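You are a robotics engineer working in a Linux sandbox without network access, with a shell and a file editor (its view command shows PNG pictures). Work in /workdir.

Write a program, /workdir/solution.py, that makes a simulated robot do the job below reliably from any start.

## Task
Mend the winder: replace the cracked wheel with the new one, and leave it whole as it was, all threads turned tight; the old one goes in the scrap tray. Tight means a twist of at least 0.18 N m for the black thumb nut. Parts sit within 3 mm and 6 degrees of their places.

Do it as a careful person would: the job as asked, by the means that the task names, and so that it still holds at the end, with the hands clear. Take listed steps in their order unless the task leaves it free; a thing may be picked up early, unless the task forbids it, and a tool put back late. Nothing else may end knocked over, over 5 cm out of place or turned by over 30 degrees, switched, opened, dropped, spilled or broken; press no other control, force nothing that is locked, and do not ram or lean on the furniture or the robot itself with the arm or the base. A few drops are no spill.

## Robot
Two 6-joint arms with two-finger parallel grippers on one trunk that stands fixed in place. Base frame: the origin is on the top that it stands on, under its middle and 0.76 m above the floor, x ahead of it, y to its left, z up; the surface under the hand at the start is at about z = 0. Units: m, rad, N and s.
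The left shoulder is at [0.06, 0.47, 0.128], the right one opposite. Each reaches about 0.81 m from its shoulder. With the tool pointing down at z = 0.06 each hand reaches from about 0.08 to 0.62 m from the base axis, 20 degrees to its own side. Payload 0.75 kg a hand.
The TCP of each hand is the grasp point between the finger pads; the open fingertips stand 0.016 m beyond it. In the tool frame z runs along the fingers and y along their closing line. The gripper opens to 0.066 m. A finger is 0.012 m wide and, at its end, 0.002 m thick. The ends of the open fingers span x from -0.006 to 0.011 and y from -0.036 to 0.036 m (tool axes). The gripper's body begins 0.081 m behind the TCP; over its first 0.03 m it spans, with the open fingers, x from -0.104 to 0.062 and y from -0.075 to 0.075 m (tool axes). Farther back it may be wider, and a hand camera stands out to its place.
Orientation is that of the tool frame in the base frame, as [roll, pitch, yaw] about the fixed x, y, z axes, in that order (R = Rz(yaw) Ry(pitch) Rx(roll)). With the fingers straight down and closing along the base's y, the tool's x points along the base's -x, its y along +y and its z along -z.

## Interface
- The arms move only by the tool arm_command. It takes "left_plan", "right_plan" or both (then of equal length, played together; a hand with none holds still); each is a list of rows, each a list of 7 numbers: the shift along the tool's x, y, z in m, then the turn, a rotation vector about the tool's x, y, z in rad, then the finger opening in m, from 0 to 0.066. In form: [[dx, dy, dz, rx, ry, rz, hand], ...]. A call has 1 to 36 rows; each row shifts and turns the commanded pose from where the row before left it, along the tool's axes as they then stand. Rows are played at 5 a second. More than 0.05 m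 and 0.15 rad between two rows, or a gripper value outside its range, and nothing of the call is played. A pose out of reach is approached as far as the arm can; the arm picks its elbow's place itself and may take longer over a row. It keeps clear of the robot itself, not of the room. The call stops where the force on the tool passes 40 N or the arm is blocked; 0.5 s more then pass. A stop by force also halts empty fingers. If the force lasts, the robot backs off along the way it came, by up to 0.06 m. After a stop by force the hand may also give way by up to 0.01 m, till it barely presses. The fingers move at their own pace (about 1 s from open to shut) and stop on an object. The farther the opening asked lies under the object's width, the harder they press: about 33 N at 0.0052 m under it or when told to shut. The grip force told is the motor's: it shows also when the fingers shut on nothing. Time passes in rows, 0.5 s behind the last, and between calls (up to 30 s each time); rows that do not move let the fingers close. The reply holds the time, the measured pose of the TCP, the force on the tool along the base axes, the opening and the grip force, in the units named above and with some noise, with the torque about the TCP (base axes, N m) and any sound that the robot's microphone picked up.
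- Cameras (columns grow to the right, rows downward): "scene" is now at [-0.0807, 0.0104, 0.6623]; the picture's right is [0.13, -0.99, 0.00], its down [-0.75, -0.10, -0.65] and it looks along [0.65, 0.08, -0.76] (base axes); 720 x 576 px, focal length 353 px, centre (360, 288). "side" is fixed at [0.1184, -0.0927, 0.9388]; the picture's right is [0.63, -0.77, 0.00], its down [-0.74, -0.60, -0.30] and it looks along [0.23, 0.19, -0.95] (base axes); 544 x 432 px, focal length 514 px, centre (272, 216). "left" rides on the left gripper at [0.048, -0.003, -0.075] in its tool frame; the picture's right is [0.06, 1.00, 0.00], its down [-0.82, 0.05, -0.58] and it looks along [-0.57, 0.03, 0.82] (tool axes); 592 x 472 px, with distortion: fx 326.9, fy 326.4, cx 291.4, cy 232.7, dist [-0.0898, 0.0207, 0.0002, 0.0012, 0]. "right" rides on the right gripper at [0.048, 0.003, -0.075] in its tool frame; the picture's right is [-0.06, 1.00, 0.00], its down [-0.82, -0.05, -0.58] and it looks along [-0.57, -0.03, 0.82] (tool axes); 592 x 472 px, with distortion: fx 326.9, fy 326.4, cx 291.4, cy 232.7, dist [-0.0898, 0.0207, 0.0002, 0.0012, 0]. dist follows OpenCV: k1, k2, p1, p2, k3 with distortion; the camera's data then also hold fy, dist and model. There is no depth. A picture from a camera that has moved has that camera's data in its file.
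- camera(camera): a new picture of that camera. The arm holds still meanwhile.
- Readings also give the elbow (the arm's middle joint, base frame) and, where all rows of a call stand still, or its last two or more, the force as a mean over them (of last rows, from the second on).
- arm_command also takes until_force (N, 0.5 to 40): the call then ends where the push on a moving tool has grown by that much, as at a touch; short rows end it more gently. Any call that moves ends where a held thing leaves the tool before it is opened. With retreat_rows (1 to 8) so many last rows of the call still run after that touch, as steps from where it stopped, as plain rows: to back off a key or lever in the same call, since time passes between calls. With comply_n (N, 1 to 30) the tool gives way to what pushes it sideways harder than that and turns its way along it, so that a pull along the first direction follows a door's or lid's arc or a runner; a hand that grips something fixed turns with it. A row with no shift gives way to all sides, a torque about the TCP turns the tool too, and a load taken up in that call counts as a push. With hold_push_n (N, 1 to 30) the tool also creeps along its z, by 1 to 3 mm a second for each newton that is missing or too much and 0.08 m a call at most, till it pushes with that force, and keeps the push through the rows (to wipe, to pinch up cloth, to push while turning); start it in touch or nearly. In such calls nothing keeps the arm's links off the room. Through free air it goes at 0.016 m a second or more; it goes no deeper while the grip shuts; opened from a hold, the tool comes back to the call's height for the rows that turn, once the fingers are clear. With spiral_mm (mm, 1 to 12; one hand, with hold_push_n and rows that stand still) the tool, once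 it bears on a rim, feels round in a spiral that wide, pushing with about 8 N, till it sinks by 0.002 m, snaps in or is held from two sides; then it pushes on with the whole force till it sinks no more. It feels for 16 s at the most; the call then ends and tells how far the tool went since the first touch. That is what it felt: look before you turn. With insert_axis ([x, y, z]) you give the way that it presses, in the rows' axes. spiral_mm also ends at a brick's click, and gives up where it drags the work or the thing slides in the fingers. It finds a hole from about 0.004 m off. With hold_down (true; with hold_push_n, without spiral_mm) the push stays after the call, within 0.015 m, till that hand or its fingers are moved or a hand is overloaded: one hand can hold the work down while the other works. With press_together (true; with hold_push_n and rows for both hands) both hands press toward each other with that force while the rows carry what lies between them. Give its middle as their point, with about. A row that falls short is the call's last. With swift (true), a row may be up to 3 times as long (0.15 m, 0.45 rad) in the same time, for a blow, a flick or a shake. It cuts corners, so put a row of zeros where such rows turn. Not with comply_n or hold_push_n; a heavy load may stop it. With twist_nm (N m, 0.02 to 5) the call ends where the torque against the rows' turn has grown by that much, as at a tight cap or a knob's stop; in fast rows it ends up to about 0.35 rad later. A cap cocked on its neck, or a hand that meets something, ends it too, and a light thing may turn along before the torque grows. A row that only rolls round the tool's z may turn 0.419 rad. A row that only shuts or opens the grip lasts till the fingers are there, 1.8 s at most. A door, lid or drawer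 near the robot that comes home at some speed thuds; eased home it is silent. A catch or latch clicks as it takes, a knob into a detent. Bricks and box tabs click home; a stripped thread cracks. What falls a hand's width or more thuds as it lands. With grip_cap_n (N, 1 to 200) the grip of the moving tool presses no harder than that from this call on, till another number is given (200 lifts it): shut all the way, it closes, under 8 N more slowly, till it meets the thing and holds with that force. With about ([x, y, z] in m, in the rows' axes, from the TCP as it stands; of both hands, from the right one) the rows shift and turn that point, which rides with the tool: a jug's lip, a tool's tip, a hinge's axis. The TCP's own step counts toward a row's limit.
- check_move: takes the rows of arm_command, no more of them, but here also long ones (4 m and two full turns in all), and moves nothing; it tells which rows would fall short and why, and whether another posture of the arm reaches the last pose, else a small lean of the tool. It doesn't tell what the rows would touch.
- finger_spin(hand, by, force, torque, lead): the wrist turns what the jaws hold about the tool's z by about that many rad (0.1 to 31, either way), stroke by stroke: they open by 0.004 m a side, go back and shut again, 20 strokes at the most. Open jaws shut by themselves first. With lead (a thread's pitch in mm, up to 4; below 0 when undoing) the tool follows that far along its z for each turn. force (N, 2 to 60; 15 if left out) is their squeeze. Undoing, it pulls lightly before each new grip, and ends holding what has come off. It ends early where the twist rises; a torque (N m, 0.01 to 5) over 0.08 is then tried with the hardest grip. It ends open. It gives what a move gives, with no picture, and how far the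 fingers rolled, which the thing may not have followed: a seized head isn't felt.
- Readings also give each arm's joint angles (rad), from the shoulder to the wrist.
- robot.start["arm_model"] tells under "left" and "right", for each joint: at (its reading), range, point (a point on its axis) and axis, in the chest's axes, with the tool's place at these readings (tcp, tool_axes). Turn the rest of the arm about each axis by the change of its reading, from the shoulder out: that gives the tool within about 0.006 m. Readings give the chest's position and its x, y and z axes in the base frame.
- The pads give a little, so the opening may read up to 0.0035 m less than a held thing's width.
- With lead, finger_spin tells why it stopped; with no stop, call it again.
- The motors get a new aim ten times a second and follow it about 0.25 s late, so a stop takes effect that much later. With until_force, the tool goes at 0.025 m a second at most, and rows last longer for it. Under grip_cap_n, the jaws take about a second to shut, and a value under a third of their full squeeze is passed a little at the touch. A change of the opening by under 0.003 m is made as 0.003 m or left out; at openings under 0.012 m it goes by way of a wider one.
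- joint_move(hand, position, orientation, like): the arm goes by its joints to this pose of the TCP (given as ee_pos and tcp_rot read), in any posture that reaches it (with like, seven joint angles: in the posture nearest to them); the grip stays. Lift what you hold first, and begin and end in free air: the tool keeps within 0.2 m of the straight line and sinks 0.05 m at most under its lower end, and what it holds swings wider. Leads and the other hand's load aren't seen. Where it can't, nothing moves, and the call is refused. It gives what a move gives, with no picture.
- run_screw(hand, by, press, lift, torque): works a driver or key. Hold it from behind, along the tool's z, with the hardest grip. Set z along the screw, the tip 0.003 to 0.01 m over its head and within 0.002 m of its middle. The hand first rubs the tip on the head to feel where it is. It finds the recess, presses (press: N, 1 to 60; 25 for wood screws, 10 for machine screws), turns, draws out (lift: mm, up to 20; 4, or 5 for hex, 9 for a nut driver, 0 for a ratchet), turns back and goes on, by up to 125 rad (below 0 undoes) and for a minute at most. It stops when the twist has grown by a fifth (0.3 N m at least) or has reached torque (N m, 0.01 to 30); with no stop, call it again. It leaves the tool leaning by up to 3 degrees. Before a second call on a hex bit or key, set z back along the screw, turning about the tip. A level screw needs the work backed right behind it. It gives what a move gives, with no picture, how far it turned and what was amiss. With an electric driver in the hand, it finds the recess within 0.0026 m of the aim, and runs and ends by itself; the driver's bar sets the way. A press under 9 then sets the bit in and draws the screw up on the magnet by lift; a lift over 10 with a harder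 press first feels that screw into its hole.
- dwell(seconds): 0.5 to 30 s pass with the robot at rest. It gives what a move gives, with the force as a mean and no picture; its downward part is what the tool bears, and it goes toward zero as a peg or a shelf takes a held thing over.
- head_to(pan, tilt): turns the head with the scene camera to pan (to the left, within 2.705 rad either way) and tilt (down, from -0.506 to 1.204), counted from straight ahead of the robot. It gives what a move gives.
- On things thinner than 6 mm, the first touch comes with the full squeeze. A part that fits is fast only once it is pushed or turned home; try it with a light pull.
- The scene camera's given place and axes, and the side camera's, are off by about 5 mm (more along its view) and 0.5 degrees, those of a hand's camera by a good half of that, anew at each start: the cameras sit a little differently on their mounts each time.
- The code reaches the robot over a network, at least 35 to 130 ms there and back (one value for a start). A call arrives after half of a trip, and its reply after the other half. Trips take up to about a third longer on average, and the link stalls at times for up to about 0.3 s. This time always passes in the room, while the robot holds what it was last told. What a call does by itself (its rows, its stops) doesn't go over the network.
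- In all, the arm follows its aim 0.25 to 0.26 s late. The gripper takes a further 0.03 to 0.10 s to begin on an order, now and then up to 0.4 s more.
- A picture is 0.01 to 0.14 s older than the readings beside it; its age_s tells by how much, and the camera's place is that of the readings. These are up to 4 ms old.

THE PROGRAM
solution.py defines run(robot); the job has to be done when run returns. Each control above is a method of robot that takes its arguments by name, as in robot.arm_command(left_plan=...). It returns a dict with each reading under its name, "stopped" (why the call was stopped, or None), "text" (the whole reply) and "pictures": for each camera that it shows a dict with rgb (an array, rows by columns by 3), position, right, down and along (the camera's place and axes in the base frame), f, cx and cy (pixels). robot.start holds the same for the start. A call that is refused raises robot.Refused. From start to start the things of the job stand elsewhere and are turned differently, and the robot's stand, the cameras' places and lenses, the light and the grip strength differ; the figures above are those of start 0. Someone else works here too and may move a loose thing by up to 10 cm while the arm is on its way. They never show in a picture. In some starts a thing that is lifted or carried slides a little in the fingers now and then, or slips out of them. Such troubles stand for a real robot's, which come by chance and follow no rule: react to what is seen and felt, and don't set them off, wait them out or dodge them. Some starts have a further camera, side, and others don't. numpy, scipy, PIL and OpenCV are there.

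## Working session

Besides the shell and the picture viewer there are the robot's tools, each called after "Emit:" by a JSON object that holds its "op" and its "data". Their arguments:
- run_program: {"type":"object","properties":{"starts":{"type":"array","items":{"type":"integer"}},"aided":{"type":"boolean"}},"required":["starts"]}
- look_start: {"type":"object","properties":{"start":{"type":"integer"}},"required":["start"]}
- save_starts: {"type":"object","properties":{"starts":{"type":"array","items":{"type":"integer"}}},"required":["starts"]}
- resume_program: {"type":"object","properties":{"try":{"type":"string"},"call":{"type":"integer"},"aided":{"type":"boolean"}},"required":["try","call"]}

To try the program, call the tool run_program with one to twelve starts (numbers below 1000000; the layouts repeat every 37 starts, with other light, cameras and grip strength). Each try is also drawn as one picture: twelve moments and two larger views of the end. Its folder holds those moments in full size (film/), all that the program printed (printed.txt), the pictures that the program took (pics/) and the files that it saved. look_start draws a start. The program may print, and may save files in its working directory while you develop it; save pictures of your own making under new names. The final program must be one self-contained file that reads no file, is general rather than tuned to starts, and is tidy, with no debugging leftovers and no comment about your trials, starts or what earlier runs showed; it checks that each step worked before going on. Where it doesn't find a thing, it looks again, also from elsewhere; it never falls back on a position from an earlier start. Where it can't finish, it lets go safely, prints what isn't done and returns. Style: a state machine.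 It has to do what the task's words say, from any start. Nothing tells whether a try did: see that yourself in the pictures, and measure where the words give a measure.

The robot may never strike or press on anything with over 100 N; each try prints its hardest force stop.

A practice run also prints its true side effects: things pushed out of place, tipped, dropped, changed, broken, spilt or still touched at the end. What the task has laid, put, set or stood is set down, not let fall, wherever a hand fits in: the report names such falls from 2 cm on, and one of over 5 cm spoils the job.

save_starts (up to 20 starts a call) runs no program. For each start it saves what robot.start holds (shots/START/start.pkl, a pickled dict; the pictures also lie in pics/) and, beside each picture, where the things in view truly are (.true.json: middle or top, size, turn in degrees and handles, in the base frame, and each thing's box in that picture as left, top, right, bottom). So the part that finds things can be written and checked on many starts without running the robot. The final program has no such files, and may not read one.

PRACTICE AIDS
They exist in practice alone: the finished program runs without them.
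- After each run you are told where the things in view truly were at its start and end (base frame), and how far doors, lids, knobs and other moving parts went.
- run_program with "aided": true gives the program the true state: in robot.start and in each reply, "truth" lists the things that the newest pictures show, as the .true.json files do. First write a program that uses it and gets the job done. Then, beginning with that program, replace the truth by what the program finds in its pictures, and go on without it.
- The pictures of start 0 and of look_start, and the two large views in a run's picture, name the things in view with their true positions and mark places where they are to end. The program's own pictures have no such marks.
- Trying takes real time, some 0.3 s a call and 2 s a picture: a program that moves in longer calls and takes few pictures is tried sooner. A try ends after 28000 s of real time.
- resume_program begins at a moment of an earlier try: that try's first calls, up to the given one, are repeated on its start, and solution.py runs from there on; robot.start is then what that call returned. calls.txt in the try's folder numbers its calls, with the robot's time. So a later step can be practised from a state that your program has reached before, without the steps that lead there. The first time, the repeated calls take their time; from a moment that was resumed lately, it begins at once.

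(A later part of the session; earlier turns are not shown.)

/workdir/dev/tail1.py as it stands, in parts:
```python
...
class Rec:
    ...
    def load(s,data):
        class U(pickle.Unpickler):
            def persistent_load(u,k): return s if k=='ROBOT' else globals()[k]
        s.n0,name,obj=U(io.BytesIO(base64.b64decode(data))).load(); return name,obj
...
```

```bash
cd /workdir; grep -v "joints allow" runs/014_start0/trace.txt | sed -n '/===== screw_nuts/,$p' | cut -c1-230 | head -150
```

```text
 247   479 ===== screw_nuts
 247   479 rest right
 248   484 approach left far nut
 250   489  look 1.00/32 jump [-0.1 -0.  -0. ] tip [-85.  132.2  84.7] yaw 1.57 tilt 0.8 gap 35.6
 250   489  sight: far nut True 0.80/52 [-82.  128.1   8.3]/1.57 from [-82.1 128.3   8.2]/1.57
 252   491  look 1.00/18 jump [0. 0. 0.] tip [-84.3 131.4  30.4] yaw 1.57 tilt 0.3 gap 35.6
 252   491  sight: far nut True 0.86/77 [-82.1 128.1   8.3]/1.57 from [-82.  128.1   8.3]/1.57
 253   492  line_up: 1 calls miss [0.1 0.9] h 13.7
 254   492  look 0.97/29 jump [0. 0. 0.] tip [-80.4 125.9  27.4] yaw 1.57 tilt 2.2 gap 35.6
 254   492  sight: far nut True 0.84/75 [-82.  128.1   8.2]/1.57 from [-82.1 128.1   8.3]/1.57
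 255   495  sink: to 13.7 at [-82.5 130.5  14.4]
 256   496 close: tip [-82.3 130.2  14.5] yaw 1.57 tilt 0.2 gap 25.0 roll -2.67 M -0.02
 256   496 carry_off left far nut
 258   501  look 1.00/67 1.00/67 0.98/51 jump [ 0.1  0.2 -0.1] tip [-81.9 130.6  95.5] yaw 1.57 tilt 0.3 gap 25.0 held [0.  0.1 0.6] [-0.2  0.1  0. ]
 258   501 free_place: [-84.   0.   9.]/-0.00
 260   511 set_down far nut [-84.   0.   9.]/3.14
 262   514  look 1.00/67 1.00/67 0.90/26 jump [0. 0. 0.] tip [-86.9   0.2  26.5] yaw 3.14 tilt 0.4 gap 25.0 held [0.1 0.1 0.4] [-0.2  0.2  0. ]
 263   516  sink: to 9.0 at [-86.2   3.2   8.7]
 263   516  let_go far nut
 267   521  look 0.79/33 jump [ 0.3 -0.1 -0. ] tip [-87.8   3.9  40.7] yaw 3.14 tilt 2.5 gap 36.0
 267   521  sight: far nut True 0.76/64 [-85.2   3.1   9.2]/3.14 from [-86.2   3.2   8.7]/3.14
 267   521 approach left far nut
 270   526  look 0.74/81 jump [ 0.2 -0.2  0.2] tip [-86.4   2.5  87.7] yaw -3.14 tilt 0.1 gap 36.0
 270   526  sight: far nut True 0.71/45 [-85.2   2.9   9.2]/-3.14 from [-85.2   3.1   9.2]/3.14
 272   528  look 0.91/31 jump [ 0.  0. -0.] tip [-86.9   3.7  31.8] yaw 3.14 tilt 0.2 gap 36.0
 272   528  sight: far nut True 0.78/69 [-85.1   2.8   9.4]/-3.14 from [-85.2   2.9   9.2]/-3.14
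 273   530  line_up: 1 calls miss [0.3 0.4] h 13.9
 274   530  look 0.88/28 jump [0. 0. 0.] tip [-86.4  -0.4  28.8] yaw -3.14 tilt 1.6 gap 36.0
 274   530  sight: far nut True 0.78/71 [-85.    2.8   9.4]/3.14 from [-85.1   2.8   9.4]/-3.14
 275   532  sink: to 14.9 at [-87.2   2.3  14.6]
 276   534 close: tip [-87.2   2.2  14.8] yaw -3.14 tilt 0.2 gap 25.0 roll 1.92 M 0.0
 276   534 carry_off left far nut
 278   538  look 0.98/64 0.98/64 0.82/89 jump [ 0.4 -0.3  0.3] tip [-86.6  -0.2  94.2] yaw -3.14 tilt 0.2 gap 25.0 held [-0.4  0.1  0.5] [-0.1  0.2  0. ]
 278   538 slip_on far nut
 280   545  look 0.97/64 0.97/64 0.95/342 jump [-1.1 -0.1 -0.2] tip [40.3 -2.7 94.9] yaw -0.00 tilt 0.3 gap 25.0 held [-0.5  0.1  0.9] [-0.1  0.2 -0. ]
 282   546  look 0.97/64 0.97/64 0.94/305 jump [ 0.  -0.1 -0.1] tip [42.  -1.  88.9] yaw -0.00 tilt 0.0 gap 25.0 held [-0.4  0.1  0.7] [-0.1  0.2 -0. ]
 285   552  line_up: 3 calls miss [0.  0.2] h 10.0
 286   554  sink: to 73.0 at [42.  -1.9 72.8]
 287   558  rub: 3 at [41.2  0.6 66.1]
 288   560 sink: to 66.0 at [41.4  0.1 65.1]
 288   560 let_go far nut
 290   563 screw_down left far nut
 293   568  TROUBLE in close the fingers did not close on the far nut
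 293   568 ===== recover
 294   570 ===== survey
 294   570 rest left
 296   578 rest right
 298   579 overview: 0.98/202 [320.4 -13.7  -0.5]/-0.05
 298   579 ===== screw_nuts
 298   579 calibrate right
 300   587  look 0.96/81 0.77/309 jump [ 4.6 -5.5  1. ] tip [ -1.9 -20.1 150.3] yaw 0.05 tilt 0.7 gap 66.0
 302   591  look 0.80/67 0.84/212 jump [-0.4 -0.1 -1. ] tip [ -4.8  -8.2 115.9] yaw 1.55 tilt 1.2 gap 66.0
 304   595  look 0.98/82 0.86/309 jump [-0.2 -0.2  0.8] tip [  2.1   2.8 111.4] yaw 0.05 tilt 0.6 gap 66.0
 304   595 approach right far nut
 306   597  look 0.89/329 jump [-0.7 -0.2  0. ] tip [40.6  3.3 89.1] yaw 0.00 tilt 0.3 gap 36.0
 308   598  look 0.88/334 jump [-0.   0.  -0.2] tip [40.6  0.2 86.9] yaw 0.00 tilt 0.4 gap 36.0
 309   600  line_up: 1 calls miss [-0.7 -0.4] h 12.3
 310   600  look 0.87/299 jump [-0.2 -0.3  0. ] tip [42.1  1.1 83.9] yaw -0.00 tilt 1.3 gap 36.0
 311   602  sink: to 71.5 at [41.8  1.4 73.1]
 311   602 screw_down right far nut
 314   608  close: tip [41.5 -0.7 67.7] yaw -2.47 tilt 0.7 gap 26.2 roll -2.80 M -0.01
 321   624  close: tip [42.2 -0.4 73.7] yaw -2.47 tilt 0.1 gap 25.4 roll -2.80 M 0.01
 327   638  close: tip [41.6 -1.  64.8] yaw -2.47 tilt 0.7 gap 26.0 roll -2.80 M 0.05
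 332   650  close: tip [41.6 -1.  61.7] yaw -2.47 tilt 1.0 gap 26.3 roll -2.80 M 0.0
 338   663  close: tip [42.7 -0.4 70.5] yaw -2.47 tilt 0.3 gap 26.5 roll -2.80 M 0.03
 343   674  close: tip [42.4 -0.5 62.5] yaw -2.47 tilt 0.7 gap 26.4 roll -2.80 M 0.03
 349   687  close: tip [42.1 -0.2 69.2] yaw -2.47 tilt 0.2 gap 25.5 roll -2.80 M 0.01
 351   693  close: tip [42.4  1.3 68.7] yaw -1.78 tilt 0.3 gap 25.7 roll 2.80 M 0.2
 354   696  tighten: False [0.2, 0.33, 0.27, 0.3]
 361   708  close: tip [42.9 -0.  65.8] yaw -2.47 tilt 0.3 gap 26.4 roll -2.80 M -0.04
 363   713  TROUBLE in close the fingers did not close on the far nut
 363   713 ===== recover
 364   714 ===== survey
 364   714 rest right
 366   722 rest left
 368   724 overview: 0.98/200 [329.   -6.   -0.4]/0.03
 368   724 ===== screw_nuts
 368   724 calibrate right
 370   731  look 0.98/82 0.89/320 jump [ 3.2 -6.1  1. ] tip [-19.9 -26.4 150.3] yaw -0.02 tilt 1.2 gap 66.0
 372   735  look 0.74/62 0.87/216 jump [-0.3  0.4 -0.8] tip [-15.4 -17.2 115.9] yaw 1.47 tilt 0.8 gap 66.0
 374   739  look 0.88/74 0.81/320 jump [-0.5  0.   0.6] tip [ -1.9  -1.6 104.6] yaw -0.02 tilt 0.8 gap 66.0
 374   739 approach right far nut
 376   741  look 0.87/337 jump [-0.5 -0.  -0.3] tip [38.1 -0.4 86.9] yaw -0.00 tilt 0.1 gap 36.0
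 381   747  look 0.86/311 jump [-0.3 -0.1 -0.3] tip [40.8 -0.9 79.8] yaw -0.00 tilt 0.2 gap 36.0
 385   754  line_up: 4 calls miss [0.6 0.3] h 15.1
 386   754  look 0.84/280 jump [-0.3  0.1 -0.1] tip [40.9  1.  80.6] yaw 0.00 tilt 1.4 gap 36.0
 387   757  sink: to 65.5 at [40.1 -0.1 68.2]
 388   758  sink: to 65.5 at [39.6 -0.4 67.6]
 388   758 screw_down right far nut
 391   764  close: tip [41.3 -1.2 68.6] yaw -2.54 tilt 0.3 gap 26.4 roll -2.80 M -0.04
 393   768  close: tip [41.3  2.8 66.5] yaw 1.84 tilt 0.9 gap 25.9 roll -0.90 M -0.04
 396   770  tighten: True [-0.04, 0.3, 0.36, 0.08]
 398   774 check_seat right far nut
 399   774  look 0.93/186 jump [-0.6 -0.2 -0.3] tip [39.3  3.2 99.1] yaw 1.80 tilt 1.2 gap 35.9
 399   774  sight: far nut True 0.85/66 [41.3 -0.1 58.2]/-0.00 from [41.  0. 60.]/-0.00
 399   774 rest right
 400   779 calibrate left
 402   784  look 0.81/68 0.80/303 jump [-1.5 -5.1  1.2] tip [-19.4  27.  147.9] yaw -0.02 tilt 1.0 gap 65.7
 404   788  look 0.94/79 0.82/258 jump [-0.   0.1 -0.1] tip [ -9.7  19.1 121.1] yaw -1.52 tilt 0.5 gap 65.7
 406   792  look 0.89/75 0.88/317 jump [-0.3 -0.1 -0.1] tip [ -0.2   0.7 108.2] yaw -0.03 tilt 0.2 gap 65.7
 406   792 approach left near nut
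 408   796  look 0.92/55 jump [ 0.4  0.5 -0.4] tip [ 78.1 126.2  81.5] yaw 1.57 tilt 0.7 gap 35.7
 408   796  sight: near nut False 0.44/29 [ 79.  122.3   8.2]/1.57 from [ 79.  122.3   8.2]/1.57
 408   796  candidates: near nut ['[ 71.  120.3   9. ]/-0.00', '[ 49.  152.3   9. ]/-0.00', '[ 57.  218.3   9. ]/-0.00']
 408   796  sight: near nut True 0.69/46 [ 69.4 120.2   9. ]/-0.00 from [ 71.  120.3   9. ]/-0.00
 411   802  look 0.77/54 jump [-0.7  0.6 -0.2] tip [ 70.7 119.4  32.3] yaw -0.00 tilt 0.1 gap 35.7
 411   802  sight: near nut True 0.92/81 [ 68.8 120.7   8.5]/-0.00 from [ 69.4 120.2   9. ]/-0.00
 413   806  line_up: 2 calls miss [-0.  -0.7] h 13.0
 414   806  look 0.72/39 jump [-0.   0.3 -0.1] tip [ 72.8 119.6  26.9] yaw -0.00 tilt 1.1 gap 35.7
 414   806  sight: near nut True 0.95/88 [ 68.8 120.8   8.5]/0.00 from [ 68.8 120.7   8.5]/-0.00
 415   808  sink: to 14.0 at [ 70.2 121.2  15.5]
 416   810 close: tip [ 70.4 121.2  15.6] yaw -0.00 tilt 0.3 gap 25.2 roll -0.83 M 0.0
 416   810 carry_off left near nut
 418   814  look 1.00/67 1.00/66 0.99/121 jump [ 0.7 -0.3  0.1] tip [ 72.1 120.2  95. ] yaw -0.00 tilt 0.5 gap 25.2 held [-0.8  0.   2. ] [ 0.1 -0.2  0. ]
 418   814 slip_on near nut
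 420   821  look 0.95/63 0.95/63 0.87/356 jump [ 0.1 -0.5  0.3] tip [-40.1  -0.9 100.5] yaw -3.14 tilt 0.5 gap 25.2 held [-0.8  0.   1.9] [ 0.1 -0.2  0. ]
 422   823  look 0.92/61 0.94/62 0.88/320 jump [-0.3 -0.2  0. ] tip [-42.9  -0.9  89.1] yaw 3.14 tilt 0.3 gap 25.2 held [-0.7  0.   1.8] [ 0.1 -0.2  0. ]
 422   823  line_up: 0 calls miss [1.  0.1] h 8.8
 423   825  sink: to 73.0 at [-40.7   0.   69. ]
 424   826 sink: to 66.0 at [-40.7  -0.1  65.8]
 424   826 let_go near nut
 426   829 screw_down left near nut
 429   835  close: tip [-40.1   0.6  62.2] yaw 1.65 tilt 1.0 gap 26.3 roll -2.80 M 0.01
 435   850  close: tip [-39.9  -0.7  69.5] yaw 1.65 tilt 0.2 gap 25.7 roll -2.80 M -0.03
 440   863  close: tip [-40.    0.5  65.9] yaw 1.65 tilt 0.6 gap 25.9 roll -2.80 M 0.02
 446   878  close: tip [-39.7  -1.   68.3] yaw 1.65 tilt 0.1 gap 25.9 roll -2.80 M 0.0
 451   892  close: tip [-39.9  -0.   66.2] yaw 1.65 tilt 0.5 gap 26.0 roll -2.80 M 0.0
 456   906  close: tip [-39.7  -0.4  62.6] yaw 1.65 tilt 0.5 gap 26.1 roll -2.80 M 0.0
 462   921  close: tip [-39.7  -0.6  64.4] yaw 1.65 tilt 0.2 gap 26.5 roll -2.80 M -0.05
 469   939  close: tip [-39.9  -0.1  65.4] yaw 1.65 tilt 0.2 gap 26.4 roll -2.80 M -0.05
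 474   953  close: tip [-40.   -0.4  63.8] yaw 1.65 tilt 0.2 gap 26.6 roll -2.80 M -0.05
 476   958  close: tip [-39.2  -0.8  63.6] yaw 2.34 tilt 0.5 gap 25.1 roll 2.80 M 0.15
 479   961  tighten: True [0.15, 0.37, 0.44, 0.11]
 481   965 check_seat left near nut
 482   965  look 0.85/173 jump [-0.8  0.5 -0.4] tip [-38.6  -2.1  89.2] yaw 2.28 tilt 0.2 gap 36.1
 482   965  sight: near nut True 0.94/77 [-40.9   0.4  59.4]/0.00 from [-41.   0.  60.]/-0.00
 482   965 ===== withdraw
 482   965 rest left
```

```bash
cd /workdir; cat src/a_geom.py src/b_model.py src/c_vision.py
```

```text
"""Replace the cracked wheel of the bobbin winder.

Lengths are millimetres. Places are kept in the winder's frame: the origin lies on the table
under the wheel's axle, x runs along the bridge, y toward the crank wheel and z up.
"""
import math

import cv2
import numpy as np
from numpy.linalg import inv, norm
from scipy.spatial.transform import Rotation


class Trouble(Exception):
    """A step did not work."""


# ---------------------------------------------------------------- poses

def pose(shift=(0, 0, 0), turn=(0, 0, 0)):
    T = np.eye(4)
    T[:3, :3] = cv2.Rodrigues(np.array(turn, float))[0]
    T[:3, 3] = shift
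    return T


def turn_of(T):
    return Rotation.from_matrix(T[:3, :3]).as_rotvec()


def log(T):
    return np.r_[T[:3, 3], turn_of(T)]


def apply(T, points):
    return np.asarray(points, float) @ T[:3, :3].T + T[:3, 3]


def level(x, y, z, yaw=0.0):
    return pose((x, y, z), (0, 0, yaw))


def raised(T, by):
    return level(0, 0, by) @ T


def yaw_of(T):
    return math.atan2(-T[0, 1], T[1, 1])


def tilt_of(T):
    return math.acos(min(1.0, abs(T[2, 2])))


def wrap(angle, period=2 * math.pi):
    return (angle + period / 2) % period - period / 2


def nearest_rotation(columns):
    U, _, V = np.linalg.svd(np.array(columns, float).T)
    return U @ V


def spread(*sigmas):
    return np.diag(np.hstack(sigmas).astype(float) ** 2)


DOWN = np.diag([-1.0, 1.0, -1.0, 1.0])


# ---------------------------------------------------------------- shapes

COLOURS = dict(green=(39, 74, 47), beige=(88, 86, 69), cream=(114, 115, 101), steel=(72, 78, 84),
               brass=(80, 58, 12), teal=(17, 78, 84), white=(140, 146, 146), black=(27, 29, 31),
               brown=(52, 38, 30), blue=(15, 36, 76), red=(92, 25, 18), wood=(78, 60, 40),
               table=(75, 66, 52))


class Solid:
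    """An upright prism: a rectangle of half sides `half`, rounded out by r."""

    def __init__(self, colour, at, z, r, half=(0, 0), bevel=0.0, foot=0.0, traced=True):
        self.name, self.colour, self.traced = colour, COLOURS[colour], traced
        self.at, self.z, self.r, self.half = at, z, r, half
        angle = (np.arange(64) + 0.5) * math.pi / 32
        ring = np.c_[np.cos(angle), np.sin(angle)]
        rings = ((z[0], r - foot), (z[0] + foot, r), (z[1] - bevel, r), (z[1], r - bevel))
        self.points = np.vstack([np.c_[at + np.sign(ring) * half + radius * ring, np.full(64, h)]
                                 for h, radius in rings])

    def depth(self, origin, rays):
        """Where each ray first meets the solid (inf where it misses)."""
        slices = np.linspace(self.z[1], self.z[0], 2 + int((self.z[1] - self.z[0]) / 2.5))
        t = (slices[:, None] - origin[2]) / rays[:, 2]
        x, y = (np.maximum(np.abs(origin[i] + t * rays[:, i] - self.at[i]) - self.half[i], 0)
                for i in (0, 1))
        return np.where((x * x + y * y < self.r ** 2) & (t > 0), t, np.inf).min(0)

    def distance(self, points):
        """How far each point lies beside the solid (inf for points above it)."""
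        out = np.abs(points[..., :2] - self.at) - self.half
        beside = norm(np.maximum(out, 0), axis=-1) + np.minimum(out.max(-1), 0) - self.r
        return np.where(points[..., 2] < self.z[1], beside, np.inf)


O = (0, 0)
BOARD_Z = 9.0
STUD_X, STUD_TOP, AXLE_TOP = 41.0, 73.0, 59.0
BOARD = [Solid('beige', O, (0, BOARD_Z), 8, (116, 246), traced=False),
         *[Solid('wood', (90, y), (BOARD_Z, 23), 1, (18, 3), traced=False) for y in (-30, 30)],
         Solid('table', O, (-1, 0), 2000, traced=False)]
WINDER = [
    Solid('green', O, (13, 23.2), 19.2, (35.8, 90.8), bevel=3),
    Solid('cream', (0, 60.9), (24.7, 37.8), 40, bevel=1.2, foot=1.2),
    Solid('brown', (2, 91), (37, 67), 8, traced=False),
    Solid('brass', (0, -32.9), (26, 39.5), 12, bevel=1, traced=False),
    Solid('brass', (0, -32.9), (39, 50), 6, traced=False),
    Solid('teal', (0, -32.9), (50, 60.5), 10, traced=False),
    Solid('steel', (0, -32.9), (61, 62), 10.15),
    Solid('teal', (0, -88), (26, 64), 12.4, traced=False),
    Solid('white', (0, -88), (64.2, 65.75), 12.45),
    Solid('teal', (0, -88), (65.75, 65.85), 11),
    Solid('white', (0, -88), (65.85, 65.95), 4.9),
    *[Solid('green', (x, 0), (23, 52), 7, traced=False) for x in (-STUD_X, STUD_X)],
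    *[Solid('steel', (x, 0), (52, STUD_TOP), 3, traced=False) for x in (-STUD_X, STUD_X)],
    Solid('brass', O, (23, 26), 7, traced=False),
    Solid('steel', O, (26, AXLE_TOP), 3, traced=False)]
NUT = [Solid('black', O, (4.2, 14.2), 13.47, bevel=0.8)]
BRIDGE = [Solid('steel', O, (0, 7.8), 9.9, (43.3, 0), bevel=0.5),
          *[Solid('black', (x, 0), (7.8, 7.9), 4) for x in (-STUD_X, 0, STUD_X)]]
TRAY = [Solid('blue', O, (0, 22), 8, (47, 42))]


def wheel(colour):
    return [Solid(colour, O, (0, 11), 20, bevel=2, foot=2), Solid('white', O, (11, 25), 9, bevel=0.5),
            Solid('black', O, (25, 25.1), 3.1)]


# One finger's outline toward the hand camera, in the tool frame, from the pad's plane outward.
FINGER = np.array([(19, 28, -39), (13.3, 14.9, -10), (7.94, 2.55, 17.3), (7.94, 0, 17.3),
                   (-1.82, 0, 17.3), (-10.7, 2.2, -10), (-20, 4.5, -39)])
TIP = 16.5

TIPS = (0, 0, TIP)


def finger_hull(gap):
    """Points on both fingers in the tool frame."""
    return np.array([(x, side * (gap / 2 + out), TIP - h) for h in range(0, 80, 4) for side in (-1, 1)
                     for x in np.linspace(-2 - 0.33 * h, 8 + 0.2 * h, 3) for out in (0, 2.55 + 0.45 * h)])

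# ---------------------------------------------------------------- pictures

class View:
    """A picture with its lens."""

    def __init__(self, picture):
        self.rgb = picture['rgb'].astype(np.float32)
        self.f = np.array([picture['f'], picture.get('fy', picture['f'])])
        self.centre = np.array([picture['cx'], picture['cy']])
        self.dist = np.array(picture.get('dist', np.zeros(5)), float)
        self.place = pose(np.array(picture['position']) * 1000)
        self.place[:3, :3] = nearest_rotation([picture[k] for k in ('right', 'down', 'along')])
        self.free = np.ones(self.rgb.shape[:2], np.uint8)

    def pixels(self, points):
        x, y = (points[:, :2] / np.maximum(points[:, 2:], 1e-3)).T
        k1, k2, p1, p2, k3 = self.dist
        r = np.minimum(x * x + y * y, 2.5)
        gain = 1 + r * (k1 + r * (k2 + r * k3))
        return np.c_[x * gain + 2 * p1 * x * y + p2 * (r + 2 * x * x),
                     y * gain + 2 * p2 * x * y + p1 * (r + 2 * y * y)] * self.f + self.centre

    def rays(self, pixels):
        rays = np.c_[(pixels - self.centre) / self.f, np.ones(len(pixels))]
        for _ in range(5):
            rays[:, :2] += (pixels - self.pixels(rays)) / self.f
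        return rays

    def usable(self, pixels):
        height, width = self.free.shape
        u, v = np.moveaxis(np.round(pixels).astype(int), -1, 0)
        inside = (u >= 2) & (v >= 2) & (u < width - 2) & (v < height - 2)
        return inside & (self.free[np.clip(v, 0, height - 1), np.clip(u, 0, width - 1)] > 0)

    def colours(self, pixels, image=None):
        grid = pixels.reshape(len(pixels), -1, 2).astype(np.float32)
        out = cv2.remap(self.rgb if image is None else image, grid, None, cv2.INTER_LINEAR,
                        borderMode=cv2.BORDER_REPLICATE)
        return out.reshape(pixels.shape[:-1] + (3,))

    def mask_fingers(self, tool, gap):
        """Leave the fingers out of all later searches; `tool` is their pose before the camera."""
        height, width = self.free.shape
        for side in (1, -1):
            rim = self.pixels(apply(tool, (FINGER[1:6] + (0, gap / 2, 0)) * (1, side, 1)))
            border = width * (0.5 + side)
            out, down = rim[0] - rim[1], rim[-1] - rim[-2]
            shoulder = rim[1] + out * (216 - rim[1, 1]) / out[1]
            polygon = [(border, 216), shoulder, *rim[1:], rim[-1] + down * height / down[1], (border, height)]
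            cv2.fillPoly(self.free, [np.round(polygon).astype(np.int32)], 0)
        self.free = cv2.erode(self.free, np.ones((3, 3), np.uint8))


class Edges:
    """Points on a body's outline with their pixels, outward normals and expected colour step."""

    def __init__(self, points, pixels, normals, steps):
        self.points, self.pixels, self.normals = points, pixels, normals
        steps = steps - 0.8 * steps.mean(1, keepdims=True)
        self.steps = steps / norm(steps, axis=1, keepdims=True)

    def __len__(self):
        return len(self.points)

    def search(self, view, reach):
        """How far along each normal the step lies, and how strong it is."""
        along = np.arange(-reach - 3, reach + 3.01, 0.5)
        across = self.normals[:, ::-1] * (-1, 1)
        grid = (self.pixels[:, None, None] + along[:, None, None] * self.normals[:, None, None]
                + np.array([-1.5, 0, 1.5])[:, None] * across[:, None, None])
        profile = np.einsum('nsc,nc->ns', view.colours(grid).mean(2), self.steps)
        x = np.arange(-6, 7) / 2
        kernel = -x * np.exp(-x * x / 2)
        slope = np.lib.stride_tricks.sliding_window_view(profile, 13, axis=1) @ kernel
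        slope *= view.usable(grid[:, 6:-6, 1]) * 2 / np.abs(kernel).sum()
        along = along[6:-6]
        best = (slope * np.exp(-0.3 * (along / reach) ** 2)).argmax(1)
        j = np.clip(best, 1, len(along) - 2)
        a, b, c = (slope[np.arange(len(j)), j + k] for k in (-1, 0, 1))
        return along[j] + np.clip((a - c) / np.minimum(a - 2 * b + c, -1e-6) / 4, -0.5, 0.5), b * (j == best)


def trace(view, T, points, tangents):
    pixels = view.pixels(apply(T, points))
    way = view.pixels(apply(T, points + 0.01 * tangents / norm(tangents, axis=1, keepdims=True))) - pixels
    return pixels, way[:, ::-1] * (1, -1) / np.maximum(norm(way, axis=1, keepdims=True), 1e-9)


def outline(view, solids, T, others, spacing=4.0):
    """The visible silhouette of `solids` at pose T before the camera, among (solids, pose) pairs."""
    owner, points, tangents = [np.zeros(0, int)], [np.zeros((0, 3))], [np.zeros((0, 3))]
    for k, solid in enumerate(solids):
        seen = apply(T, solid.points)
        if not solid.traced or seen[:, 2].min() < 10:
            continue
        flat = seen[:, :2] / seen[:, 2:] * view.f
        a = cv2.convexHull(flat.astype(np.float32), returnPoints=False)[:, 0]
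        b = np.roll(a, -1)
        length = np.r_[0, np.cumsum(norm(flat[b] - flat[a], axis=1))]
        count = int(np.clip(length[-1] / spacing, 12, 400))
        at = (np.arange(count) + 0.5) * length[-1] / count
        i = np.searchsorted(length, at) - 1
        way = solid.points[b[i]] - solid.points[a[i]]
        owner.append(np.full(count, k))
        points.append(solid.points[a[i]] + way * ((at - length[i]) / np.diff(length)[i])[:, None])
        tangents.append(way)
    owner, points, tangents = np.hstack(owner), np.vstack(points), np.vstack(tangents)
    pixels, normals = trace(view, T, points, tangents)
    seen = apply(T, points)
    keep = (view.usable(pixels + 3 * normals) & view.usable(pixels - 3 * normals)
            & (np.abs(seen[:, :2]).max(1) < 1.3 * seen[:, 2]))
    owner, points, pixels, normals, depth = (v[keep] for v in (owner, points, pixels, normals, seen[:, 2]))
    n = np.arange(len(owner))
    rays = view.rays(np.vstack([pixels - 2 * normals, pixels + 3 * normals]))
    hits, colours = [], []
    for group, place in [(solids, T), *others]:
        eye = inv(place)
        hits += [solid.depth(eye[:3, 3], rays @ eye[:3, :3].T) for solid in group]
        colours += [solid.colour for solid in group]
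    hits = np.array(hits)
    hits[owner, n] = np.minimum(hits[owner, n], depth + 0.5)
    hits[owner, n + len(n)] = np.inf
    inner, outer = hits.argmin(0).reshape(2, -1)
    behind = hits.min(0)[len(n):]
    steps = np.array(colours, float)[inner] - np.array(colours, float)[outer]
    keep = (inner == owner) & np.isfinite(behind) & (behind > depth - 2.5) & (np.abs(steps).max(1) > 15)
    return Edges(points[keep], pixels[keep], normals[keep], steps[keep])


def finger_edges(view, T, gap):
    points, tangents = [], []
    for side in (1, -1):
        rim = (FINGER + (0, gap / 2, 0)) * (1, side, 1)
        for k, first, count in ((1, 0.3, 20), (3, 0.2, 8), (4, 0.1, 14)):
            way = rim[k + 1] - rim[k]
            points.append(rim[k] + np.linspace(first, 0.85, count)[:, None] * way)
            tangents.append(np.tile(-side * way, (count, 1)))
    points = np.vstack(points)
    return Edges(points, *trace(view, T, points, np.vstack(tangents)), -np.ones((len(points), 3)))


class Fit:
    """A body's pose before the camera, drawn from a guess onto the edges in the picture."""

    def __init__(self, view, edges_at, guess, doubt, reaches, start=None):
        self.pose, self.doubt, self.share, self.count = guess if start is None else start, doubt, 0.0, 0
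        prior = inv(doubt)
        for reach in reaches:
            edges = edges_at(self.pose)
            if len(edges) < 10:
                self.share, self.count = 0.0, 0
                return
            offset, strength = edges.search(view, reach)
            found = edges.pixels + offset[:, None] * edges.normals
            trust = np.clip(strength / 6, 0, 1) ** 2 * (strength > 2) / 1.5 ** 2
            for k in range(6):
                seen = apply(self.pose, edges.points)
                pixels = view.pixels(seen)
                slope = np.stack([((view.pixels(seen + 0.01 * axis) - pixels) * edges.normals).sum(1) / 0.01
                                  for axis in np.eye(3)], 1) @ self.pose[:3, :3]
                J = np.c_[slope, np.cross(edges.points, slope)]
                miss = ((found - pixels) * edges.normals).sum(1)
                weight = trust / (1 + (miss / max(0.8, reach * 0.65 ** k)) ** 2) ** 2
                self.doubt = inv(J.T @ (J * weight[:, None]) + prior)
                step = self.doubt @ (J.T @ (weight * miss) + prior @ log(inv(self.pose) @ guess))
                self.pose = self.pose @ pose(step[:3], step[3:])
            self.good = (np.abs(miss) < 1.2) & (strength > 2)
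            self.edges, self.count, self.share = edges, int(self.good.sum()), self.good.mean()


def best_shift(view, edges, reach):
    """The turn of the camera that lays the edges best onto the picture, within `reach` pixels."""
    if len(edges) < 10:
        return np.eye(4)
    soft = cv2.GaussianBlur(view.rgb, (0, 0), 2)
    steps = np.arange(-reach, reach + 1, 3.0)
    shifts = np.stack(np.meshgrid(steps, steps), -1).reshape(-1, 2)
    inner, outer = ((edges.pixels + k * edges.normals)[:, None] + shifts for k in (-4, 4))
    score = np.einsum('nsc,nc->ns', view.colours(inner, soft) - view.colours(outer, soft), edges.steps)
    score = np.clip(score, -15, 15) * view.usable(inner) * view.usable(outer)
    middle = np.median(edges.pixels, 0)
    rays = view.rays(np.array([middle, middle + shifts[score.sum(0).argmax()]]))
    return pose(turn=np.cross(*(rays / norm(rays, axis=1, keepdims=True))))



# Each colour's hue as log(red / green) and log(blue / green), and how far it may stray.
HUES = dict(green=(-0.62, -0.38, 0.25), red=(1.25, -0.28, 0.4), blue=(-0.72, 0.7, 0.35),
            brown=(0.36, -0.25, 0.14), beige=(0.04, -0.2, 0.12), steel=(-0.08, 0.07, 0.13),
            black=(-0.08, 0.07, 0.4))


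class Chart:
    """A picture redrawn as seen from above, on the plane at height z round `centre`."""
    CELL = 2.0

    def __init__(self, view, eye, centre, half, z):
        self.xy = self.grid(half) + centre[:2]
        flat = self.xy.reshape(-1, 2)
        seen = apply(inv(eye), np.c_[flat, np.full(len(flat), z)])
        pixels = view.pixels(seen).reshape(self.xy.shape)
        ahead = np.abs(seen[:, :2]).max(1) < 1.3 * seen[:, 2]
        self.valid = (view.usable(pixels) & ahead.reshape(self.xy.shape[:2])).astype(np.float32)
        rgb = view.colours(pixels, cv2.GaussianBlur(view.rgb, (0, 0), 0.7)) + 1
        self.light = rgb.mean(2)
        self.hue = np.log(rgb[..., ::2] / rgb[..., 1:2])
        self.board_light = np.median(self.light)

    def beside(self, solid, place):
        return solid.distance(apply(inv(place), np.dstack([self.xy, np.full(self.valid.shape, place[2, 3])])))

    def balance(self, place):
        """Judge hue and brightness against the work board, which lies at `place`."""
        board = (self.beside(BOARD[0], place) < 0) & (self.beside(WINDER[0], np.eye(4)) > 10) & (self.valid > 0)
        board &= norm(self.hue - HUES['beige'][:2], axis=2) < 0.25
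        if board.sum() > 300:
            self.hue -= np.median(self.hue[board], 0) - HUES['beige'][:2]
            self.board_light = np.median(self.light[board])
        return self

    def grid(self, half):
        steps = np.arange(-int(half / self.CELL), int(half / self.CELL) + 1) * self.CELL
        return np.stack(np.meshgrid(steps, steps, indexing='ij'), -1)

    def likeness(self, colour, leeway=1.0):
        *hue, stray = HUES[colour]
        like = np.exp(-0.5 * (norm(self.hue - hue, axis=2) / stray / leeway) ** 4)
        shade = self.light / self.board_light
        like *= np.clip((0.75 - shade) / 0.25 if colour == 'black' else (shade - 0.15) / 0.15, 0, 1)
        return (like * self.valid).astype(np.float32)

    def mean(self, image, mask):
        total, seen = (cv2.filter2D(v, -1, mask.astype(np.float32), borderType=cv2.BORDER_CONSTANT)
                       for v in (image, self.valid))
        return total / np.maximum(seen, 0.5 * mask.sum())

    def matches(self, solids, yaws, least=0.3):
        """Score, x, y and yaw of the best places for the first solid, with the second standing on it."""
        body = solids[0]
        like = self.likeness(body.name)
        cells = self.grid(body.r + norm(body.half) + 10)
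        scores = []
        for yaw in yaws:
            points = np.dstack([cells @ level(0, 0, 0, yaw)[:2, :2], np.zeros(cells.shape[:2])])
            beside = body.distance(points)
            covered = (solids[1].distance(points) < 0) if len(solids) > 1 else np.zeros(beside.shape, bool)
            scores.append(self.mean(like, (beside < 0) & ~covered)
                          - self.mean(like, ((beside > 1) & (beside < 9)) | covered))
        best, turn = np.max(scores, 0), np.argmax(scores, 0)
        found = []
        while best.max() > least and len(found) < 4:
            cell = np.unravel_index(best.argmax(), best.shape)
            found.append((best[cell], *self.xy[cell], yaws[turn[cell]]))
            best[norm(self.xy - self.xy[cell], axis=2) < 1.5 * body.r + norm(body.half)] = 0
        return found
```

```bash
cd /workdir; sed -i 's/if n!=.camera. and not l.startswith/if n!="camera" and "joints allow" not in l and not l.startswith/' dev/tail1.py
cat > dev/calls.py <<'E'
import pickle,sys,numpy as np
st,log,cp=pickle.load(open(sys.argv[1]+'/log.pkl','rb'))
a,b=int(sys.argv[2]),int(sys.argv[3]); off=int(sys.argv[4]) if len(sys.argv)>4 else 0
for i in range(a-1-off,min(b-off,len(log))):
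    n,k,r=log[i]
    if isinstance(r,str): print(i+1+off,n,'REFUSED',r); continue
    side='left' if 'left_plan' in k or k.get('camera')=='left' or k.get('hand')=='left' else 'right'
    rows=np.array(k.get(side+'_plan',np.zeros((0,7))))
    o={x:v for x,v in k.items() if 'plan' not in x}
    print(i+1+off,f"{r['t']:.0f}",n[:6],side[0],len(rows),f"rz {rows[:,5].sum():.2f} op {rows[-1,6]*1000:.0f}" if len(rows) else '',o,'| pos',np.round(np.array(r[side+'_ee_pos'])*1000,1),'gap',round(r[side+'_finger_gap']*1000,1),'F',r[side+'_finger_force'],'M',r[side+'_ft_torque'][2],'roll',r[side+'_joint angles'][6],r['stopped'] or '')
E
python3 dev/calls.py runs/014_start0 286 365 | cut -c1-200
```

```text
286 554 arm_co l 7 rz 0.00 op 0 {} | pos [361.9   4.7  95.6] gap 25.0 F 33.1 M 0.0 roll 1.007 
287 558 arm_co l 18 rz 0.00 op 0 {} | pos [361.5   6.5  88.8] gap 25.0 F 33.2 M -0.02 roll 1.009 
288 560 arm_co l 4 rz -0.00 op 0 {} | pos [361.7   6.2  87.8] gap 24.9 F 32.8 M 0.04 roll 1.011 
289 561 arm_co l 1 rz -0.00 op 0 {} | pos [361.9   5.7  88.4] gap 24.9 F 33.1 M 0.0 roll 1.009 
290 563 arm_co l 3 rz 0.00 op 36 {'grip_cap_n': 200} | pos [362.    5.7  89.5] gap 35.9 F 0.0 M 0.03 roll 1.007 
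291 564 arm_co l 3 rz 0.00 op 34 {'grip_cap_n': 200} | pos [362.    5.6  89.6] gap 32.9 F 0.0 M 0.01 roll 1.009 
292 566 arm_co l 6 rz -1.79 op 34 {} | pos [366.8  22.1  74.7] gap 33.5 F 2.2 M -0.59 roll 2.752 
293 568 arm_co l 3 rz 0.00 op 0 {'grip_cap_n': 7} | pos [361.6  17.1  75.3] gap 15.7 F 4.2 M -0.24 roll 2.779 
294 570 arm_co l 3 rz 0.00 op 28 {'grip_cap_n': 200} | pos [367.2  18.3  75.4] gap 27.7 F 0.1 M -0.21 roll 2.782 
295 572 arm_co l 9 rz 0.00 op 28 {} | pos [368.   16.7 110.6] gap 27.7 F 0.1 M 0.01 roll 2.78 
296 578 arm_co l 24 rz 1.78 op 28 {} | pos [213.5 366.2 222.8] gap 27.7 F 0.0 M 0.04 roll 0.609 
297 579 arm_co r 4 rz -0.00 op 28 {} | pos [ 223.6 -357.3  219.2] gap 28.2 F 0.0 M 0.01 roll 0.576 Traceback (most recent call last):
  File "/workdir/dev/calls.py", line 10, in <module>
    print(i+1+off,f"{r['t']:.0f}",n[:6],side[0],len(rows),f"rz {rows[:,5].sum():.2f} op {rows[-1,6]*1000:.0f}" if len(rows) else '',o,'| pos',np.round(np.array(r[side+'_ee_pos'])*1000,1),'gap',round(r[side+'_finger_gap']*1000,1),'F',r[side+'_finger_force'],'M',r[side+'_ft_torque'][2],'roll',r[side+'_joint angles'][6],r['stopped'] or '')
                     ~^^^^^
KeyError: 't'
```

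```bash
cd /workdir; sed -i "s/    if isinstance(r,str):/    if n=='camera': continue\n    if isinstance(r,str):/" dev/calls.py
python3 - <<'E'
import pickle,numpy as np
np.set_printoptions(precision=4,suppress=True,linewidth=200)
st,log,cp=pickle.load(open('/workdir/runs/014_start0/log.pkl','rb'))
for i in range(287,293):
    n,k,r=log[i]; print(i+1,np.array(k['left_plan']),r['left_joint angles'],r['left_contact_force'],r['left_ft_torque'])
print(log[291][2]['text'])
E
python3 dev/calls.py runs/014_start0 311 365 | cut -c1-200
```

```text
288 [[-0.0025 -0.0031  0.0019  0.0091 -0.0023 -0.0035  0.    ]
 [ 0.      0.      0.0011 -0.0016  0.001   0.      0.    ]
 [ 0.      0.      0.      0.      0.      0.      0.    ]
 [ 0.      0.      0.      0.      0.      0.      0.    ]] [0.998, 0.845, 0.0, 0.71, -0.01, 1.639, 1.011] [-8.0, 13.7, 0.7] [-0.45, -0.2, 0.04]
289 [[-0.0005 -0.0006 -0.0134  0.0204 -0.011  -0.0026  0.    ]] [0.997, 0.855, 0.0, 0.688, -0.007, 1.656, 1.009] [-7.6, 11.6, -3.5] [-0.04, -0.06, 0.0]
290 [[0.    0.    0.    0.    0.    0.    0.036]
 [0.    0.    0.    0.    0.    0.    0.036]
 [0.    0.    0.    0.    0.    0.    0.036]] [0.997, 0.855, 0.0, 0.684, -0.007, 1.66, 1.007] [-1.5, 2.7, -0.2] [-0.01, -0.09, 0.03]
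291 [[0.    0.    0.    0.    0.    0.    0.034]
 [0.    0.    0.    0.    0.    0.    0.034]
 [0.    0.    0.    0.    0.    0.    0.034]] [0.997, 0.855, 0.0, 0.684, -0.005, 1.66, 1.009] [-2.2, 3.1, -0.7] [-0.02, -0.1, 0.01]
292 [[ 0.0025  0.0006  0.0001  0.0199 -0.0178  0.0071  0.034 ]
 [ 0.      0.      0.      0.      0.     -0.3587  0.034 ]
 [ 0.      0.      0.      0.      0.     -0.3587  0.034 ]
 [ 0.      0.      0.      0.      0.     -0.3587  0.034 ]
 [ 0.      0.      0.      0.      0.     -0.3587  0.034 ]
 [ 0.      0.      0.      0.      0.     -0.3587  0.034 ]] [0.981, 0.827, 0.0, 0.789, -0.031, 1.616, 2.752] [-7.2, 22.2, 0.1] [0.15, 0.03, -0.59]
293 [[0. 0. 0. 0. 0. 0. 0.]
 [0. 0. 0. 0. 0. 0. 0.]
 [0. 0. 0. 0. 0. 0. 0.]] [0.991, 0.826, 0.0, 0.789, -0.021, 1.607, 2.779] [0.3, 6.1, 0.0] [0.41, 0.26, -0.24]
t: 565.9
left_ee_pos: [0.3668, 0.0221, 0.0747]
left_tcp_rot: [3.136, 0.096, -1.37]
left_contact_force: [-7.2, 22.2, 0.1]
left_ft_torque: [0.15, 0.03, -0.59]
left_finger_gap: 0.0335
left_finger_force: 2.2
left_joint angles: [0.981, 0.827, 0.0, 0.789, -0.031, 1.616, 2.752]
left_elbow: [0.2047, 0.253, 0.2869]
right_ee_pos: [0.2241, -0.3571, 0.2217]
right_tcp_rot: [3.119, 0.047, -3.103]
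right_contact_force: [0.4, -0.6, -0.3]
right_ft_torque: [0.09, -0.08, 0.01]
right_finger_gap: 0.0282
right_finger_force: 0.1
right_joint angles: [0.609, -0.567, 0.0, 2.112, -0.005, 1.546, 0.569]
right_elbow: [-0.0311, -0.5329, 0.413]
left joints allow a turn about the tool's z of: [5.76, -0.175]
chest position: [0.0001, 0.0, 0.128]
chest axes: [[1.0, 0.0, 0.0], [0.0, 1.0, 0.0], [0.0, 0.0, 1.0]]
head pan, tilt: [0.129, 0.86]
311 602 arm_co r 7 rz 0.00 op 36 {} | pos [359.4  -1.3  89.6] gap 36.0 F 0.0 M 0.03 roll 1.018 
312 603 arm_co r 3 rz 0.00 op 34 {'grip_cap_n': 200} | pos [360.3  -0.8  89.5] gap 33.0 F 0.0 M 0.0 roll 1.018 
313 606 arm_co r 11 rz -3.82 op 34 {} | pos [358.6  -3.1  83.6] gap 33.0 F 0.1 M 0.0 roll -2.784 
314 608 arm_co r 3 rz 0.00 op 0 {'grip_cap_n': 7} | pos [358.6  -3.1  84.1] gap 26.2 F 8.3 M -0.01 roll -2.796 
315 613 arm_co r 15 rz 5.60 op 0 {'twist_nm': 0.09} | pos [359.   -4.4  82.7] gap 25.4 F 6.2 M -0.01 roll 2.787 
316 614 arm_co r 1 rz -0.01 op 0 {} | pos [359.   -4.3  82.7] gap 25.4 F 5.6 M -0.04 roll 2.794 
317 615 arm_co r 3 rz 0.00 op 34 {'grip_cap_n': 200} | pos [359.2  -4.3  82.8] gap 34.4 F 0.0 M -0.03 roll 2.789 
318 617 arm_co r 5 rz 0.00 op 34 {} | pos [358.6  -1.9  84.8] gap 34.4 F 0.2 M 0.0 roll 2.789 
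319 618 arm_co r 5 rz -0.00 op 34 {} | pos [358.7  -3.3  86.5] gap 34.4 F 0.0 M 0.0 roll 2.789 
320 622 arm_co r 15 rz -5.59 op 34 {} | pos [358.7  -1.7  90.2] gap 34.4 F 0.2 M -0.01 roll -2.787 
321 624 arm_co r 3 rz 0.00 op 0 {'grip_cap_n': 7} | pos [359.3  -3.1  90.2] gap 25.4 F 9.0 M 0.01 roll -2.796 
322 629 arm_co r 15 rz 5.60 op 0 {'twist_nm': 0.09} | pos [359.3  -3.2  89. ] gap 25.3 F 8.1 M 0.01 roll 2.786 
323 630 arm_co r 1 rz -0.01 op 0 {} | pos [359.3  -3.3  89.1] gap 25.3 F 8.0 M -0.06 roll 2.787 
324 631 arm_co r 3 rz 0.00 op 34 {'grip_cap_n': 200} | pos [359.8  -2.7  90.3] gap 34.3 F 0.0 M 0.0 roll 2.787 
325 633 arm_co r 5 rz -0.00 op 34 {} | pos [360.1  -1.4  84.6] gap 34.3 F 0.1 M 0.02 roll 2.787 
326 637 arm_co r 15 rz -5.59 op 34 {} | pos [358.7  -2.5  81.5] gap 34.3 F 0.1 M -0.03 roll -2.786 
327 638 arm_co r 3 rz 0.00 op 0 {'grip_cap_n': 7} | pos [358.8  -3.6  81.3] gap 26.0 F 5.0 M 0.05 roll -2.796 
328 642 arm_co r 15 rz 5.60 op 0 {'twist_nm': 0.09} | pos [359.2  -3.1  80.1] gap 25.7 F 4.1 M 0.06 roll 2.784 
329 643 arm_co r 1 rz -0.02 op 0 {} | pos [359.2  -3.5  81.5] gap 25.5 F 6.0 M 0.0 roll 2.791 
330 645 arm_co r 3 rz 0.00 op 34 {'grip_cap_n': 200} | pos [360.1  -2.3  83.6] gap 34.5 F 0.1 M 0.02 roll 2.786 
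331 648 arm_co r 15 rz -5.59 op 34 {} | pos [357.6  -2.3  77.7] gap 34.5 F 0.1 M 0.0 roll -2.793 
332 650 arm_co r 3 rz 0.00 op 0 {'grip_cap_n': 7} | pos [358.9  -3.4  78.1] gap 26.3 F 5.5 M 0.0 roll -2.798 
333 654 arm_co r 15 rz 5.60 op 0 {'twist_nm': 0.09} | pos [359.5  -3.5  77.4] gap 26.3 F 5.0 M 0.02 roll 2.787 
334 655 arm_co r 1 rz -0.01 op 0 {} | pos [359.1  -3.6  79.8] gap 26.5 F 6.3 M -0.01 roll 2.787 
335 656 arm_co r 3 rz 0.00 op 34 {'grip_cap_n': 200} | pos [359.6  -3.6  80.5] gap 34.4 F 0.0 M 0.03 roll 2.786 
336 658 arm_co r 5 rz -0.00 op 34 {} | pos [357.9  -1.6  85.1] gap 34.4 F 0.1 M 0.01 roll 2.789 
337 661 arm_co r 15 rz -5.59 op 34 {} | pos [357.7  -0.8  85.1] gap 34.4 F 0.0 M -0.03 roll -2.791 
338 663 arm_co r 3 rz 0.00 op 0 {'grip_cap_n': 7} | pos [359.7  -3.1  87. ] gap 26.5 F 6.1 M 0.03 roll -2.798 
339 667 arm_co r 15 rz 5.60 op 0 {'twist_nm': 0.09} | pos [359.3  -2.6  85.6] gap 26.8 F 7.5 M 0.0 roll 2.786 
340 668 arm_co r 1 rz -0.01 op 0 {} | pos [359.3  -2.3  85.1] gap 26.6 F 6.4 M -0.03 roll 2.787 
341 669 arm_co r 3 rz 0.00 op 34 {'grip_cap_n': 200} | pos [359.6  -2.3  85.4] gap 33.5 F 0.0 M 0.01 roll 2.787 
342 673 arm_co r 15 rz -5.59 op 34 {} | pos [358.   -2.4  78.4] gap 33.5 F 0.1 M 0.0 roll -2.789 
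343 674 arm_co r 3 rz 0.00 op 0 {'grip_cap_n': 7} | pos [359.5  -2.9  78.9] gap 26.4 F 8.6 M 0.03 roll -2.8 
344 678 arm_co r 15 rz 5.60 op 0 {'twist_nm': 0.09} | pos [359.2  -3.5  77.5] gap 25.5 F 5.4 M 0.05 roll 2.793 
345 679 arm_co r 1 rz -0.01 op 0 {} | pos [359.3  -3.   78.9] gap 25.6 F 6.1 M -0.04 roll 2.798 
346 680 arm_co r 3 rz 0.00 op 34 {'grip_cap_n': 200} | pos [359.8  -2.2  79.5] gap 33.5 F 0.1 M 0.0 roll 2.794 
347 682 arm_co r 5 rz -0.00 op 34 {} | pos [358.2  -1.5  82.6] gap 33.5 F 0.0 M 0.01 roll 2.796 
348 686 arm_co r 15 rz -5.59 op 34 {} | pos [358.   -2.   84.8] gap 33.5 F 0.1 M -0.01 roll -2.787 
349 687 arm_co r 3 rz 0.00 op 0 {'grip_cap_n': 7} | pos [359.3  -2.8  85.7] gap 25.5 F 5.5 M 0.01 roll -2.798 
350 692 arm_co r 15 rz 5.60 op 0 {'twist_nm': 0.09} | pos [359.3  -1.4  85.1] gap 26.5 F 9.0 M 0.17 roll 2.777 
351 693 arm_co r 3 rz 0.00 op 0 {'grip_cap_n': 200} | pos [359.4  -1.4  85.1] gap 25.7 F 30.9 M 0.2 roll 2.791 
352 694 arm_co r 1 rz 0.04 op 0 {} | pos [359.5  -1.4  85.1] gap 25.7 F 30.5 M 0.33 roll 2.819 
353 695 arm_co r 1 rz 0.04 op 0 {} | pos [359.5  -1.4  85.1] gap 25.7 F 30.8 M 0.27 roll 2.857 
354 696 arm_co r 1 rz 0.04 op 0 {} | pos [359.6  -1.4  85. ] gap 25.7 F 30.8 M 0.3 roll 2.892 
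355 697 arm_co r 1 rz -0.03 op 0 {} | pos [359.6  -1.5  85.1] gap 25.7 F 31.3 M -0.01 roll 2.897 
356 698 arm_co r 3 rz 0.00 op 34 {'grip_cap_n': 200} | pos [360.   -0.9  86. ] gap 33.7 F 0.1 M -0.02 roll 2.894 
357 700 arm_co r 5 rz 0.00 op 34 {} | pos [357.9  -1.6  77.9] gap 33.7 F 0.1 M 0.0 roll 2.894 
358 701 arm_co r 5 rz 0.00 op 34 {} | pos [358.6  -3.   85.1] gap 33.7 F 0.0 M 0.03 roll 2.892 
359 703 arm_co r 5 rz -0.00 op 34 {} | pos [358.8  -2.   81.8] gap 33.7 F 0.1 M 0.0 roll 2.892 
360 706 arm_co r 15 rz -5.69 op 34 {} | pos [358.   -1.3  82.2] gap 33.7 F 0.0 M -0.01 roll -2.784 
361 708 arm_co r 3 rz 0.00 op 0 {'grip_cap_n': 7} | pos [359.9  -2.7  82.2] gap 26.4 F 8.1 M -0.04 roll -2.796 
362 712 arm_co r 15 rz 5.60 op 0 {'twist_nm': 0.09} | pos [359.7 -11.   82.7] gap 7.7 F 0.1 M 0.0 roll 0.248 stopped in row 10 (right hand): the held thing left the tool; the commanded pose is now the
363 713 arm_co r 3 rz 0.00 op 0 {'grip_cap_n': 200} | pos [361.4 -10.9  82.1] gap 0.0 F 25.4 M -0.01 roll 0.244 
364 714 arm_co r 3 rz 0.00 op 28 {'grip_cap_n': 200} | pos [370.1 -20.3  82.8] gap 26.8 F 0.0 M 0.1 roll 0.239 
365 717 arm_co r 9 rz 0.01 op 28 {} | pos [370.4 -22.8 109.2] gap 28.1 F 0.1 M 0.03 roll 0.229 
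```

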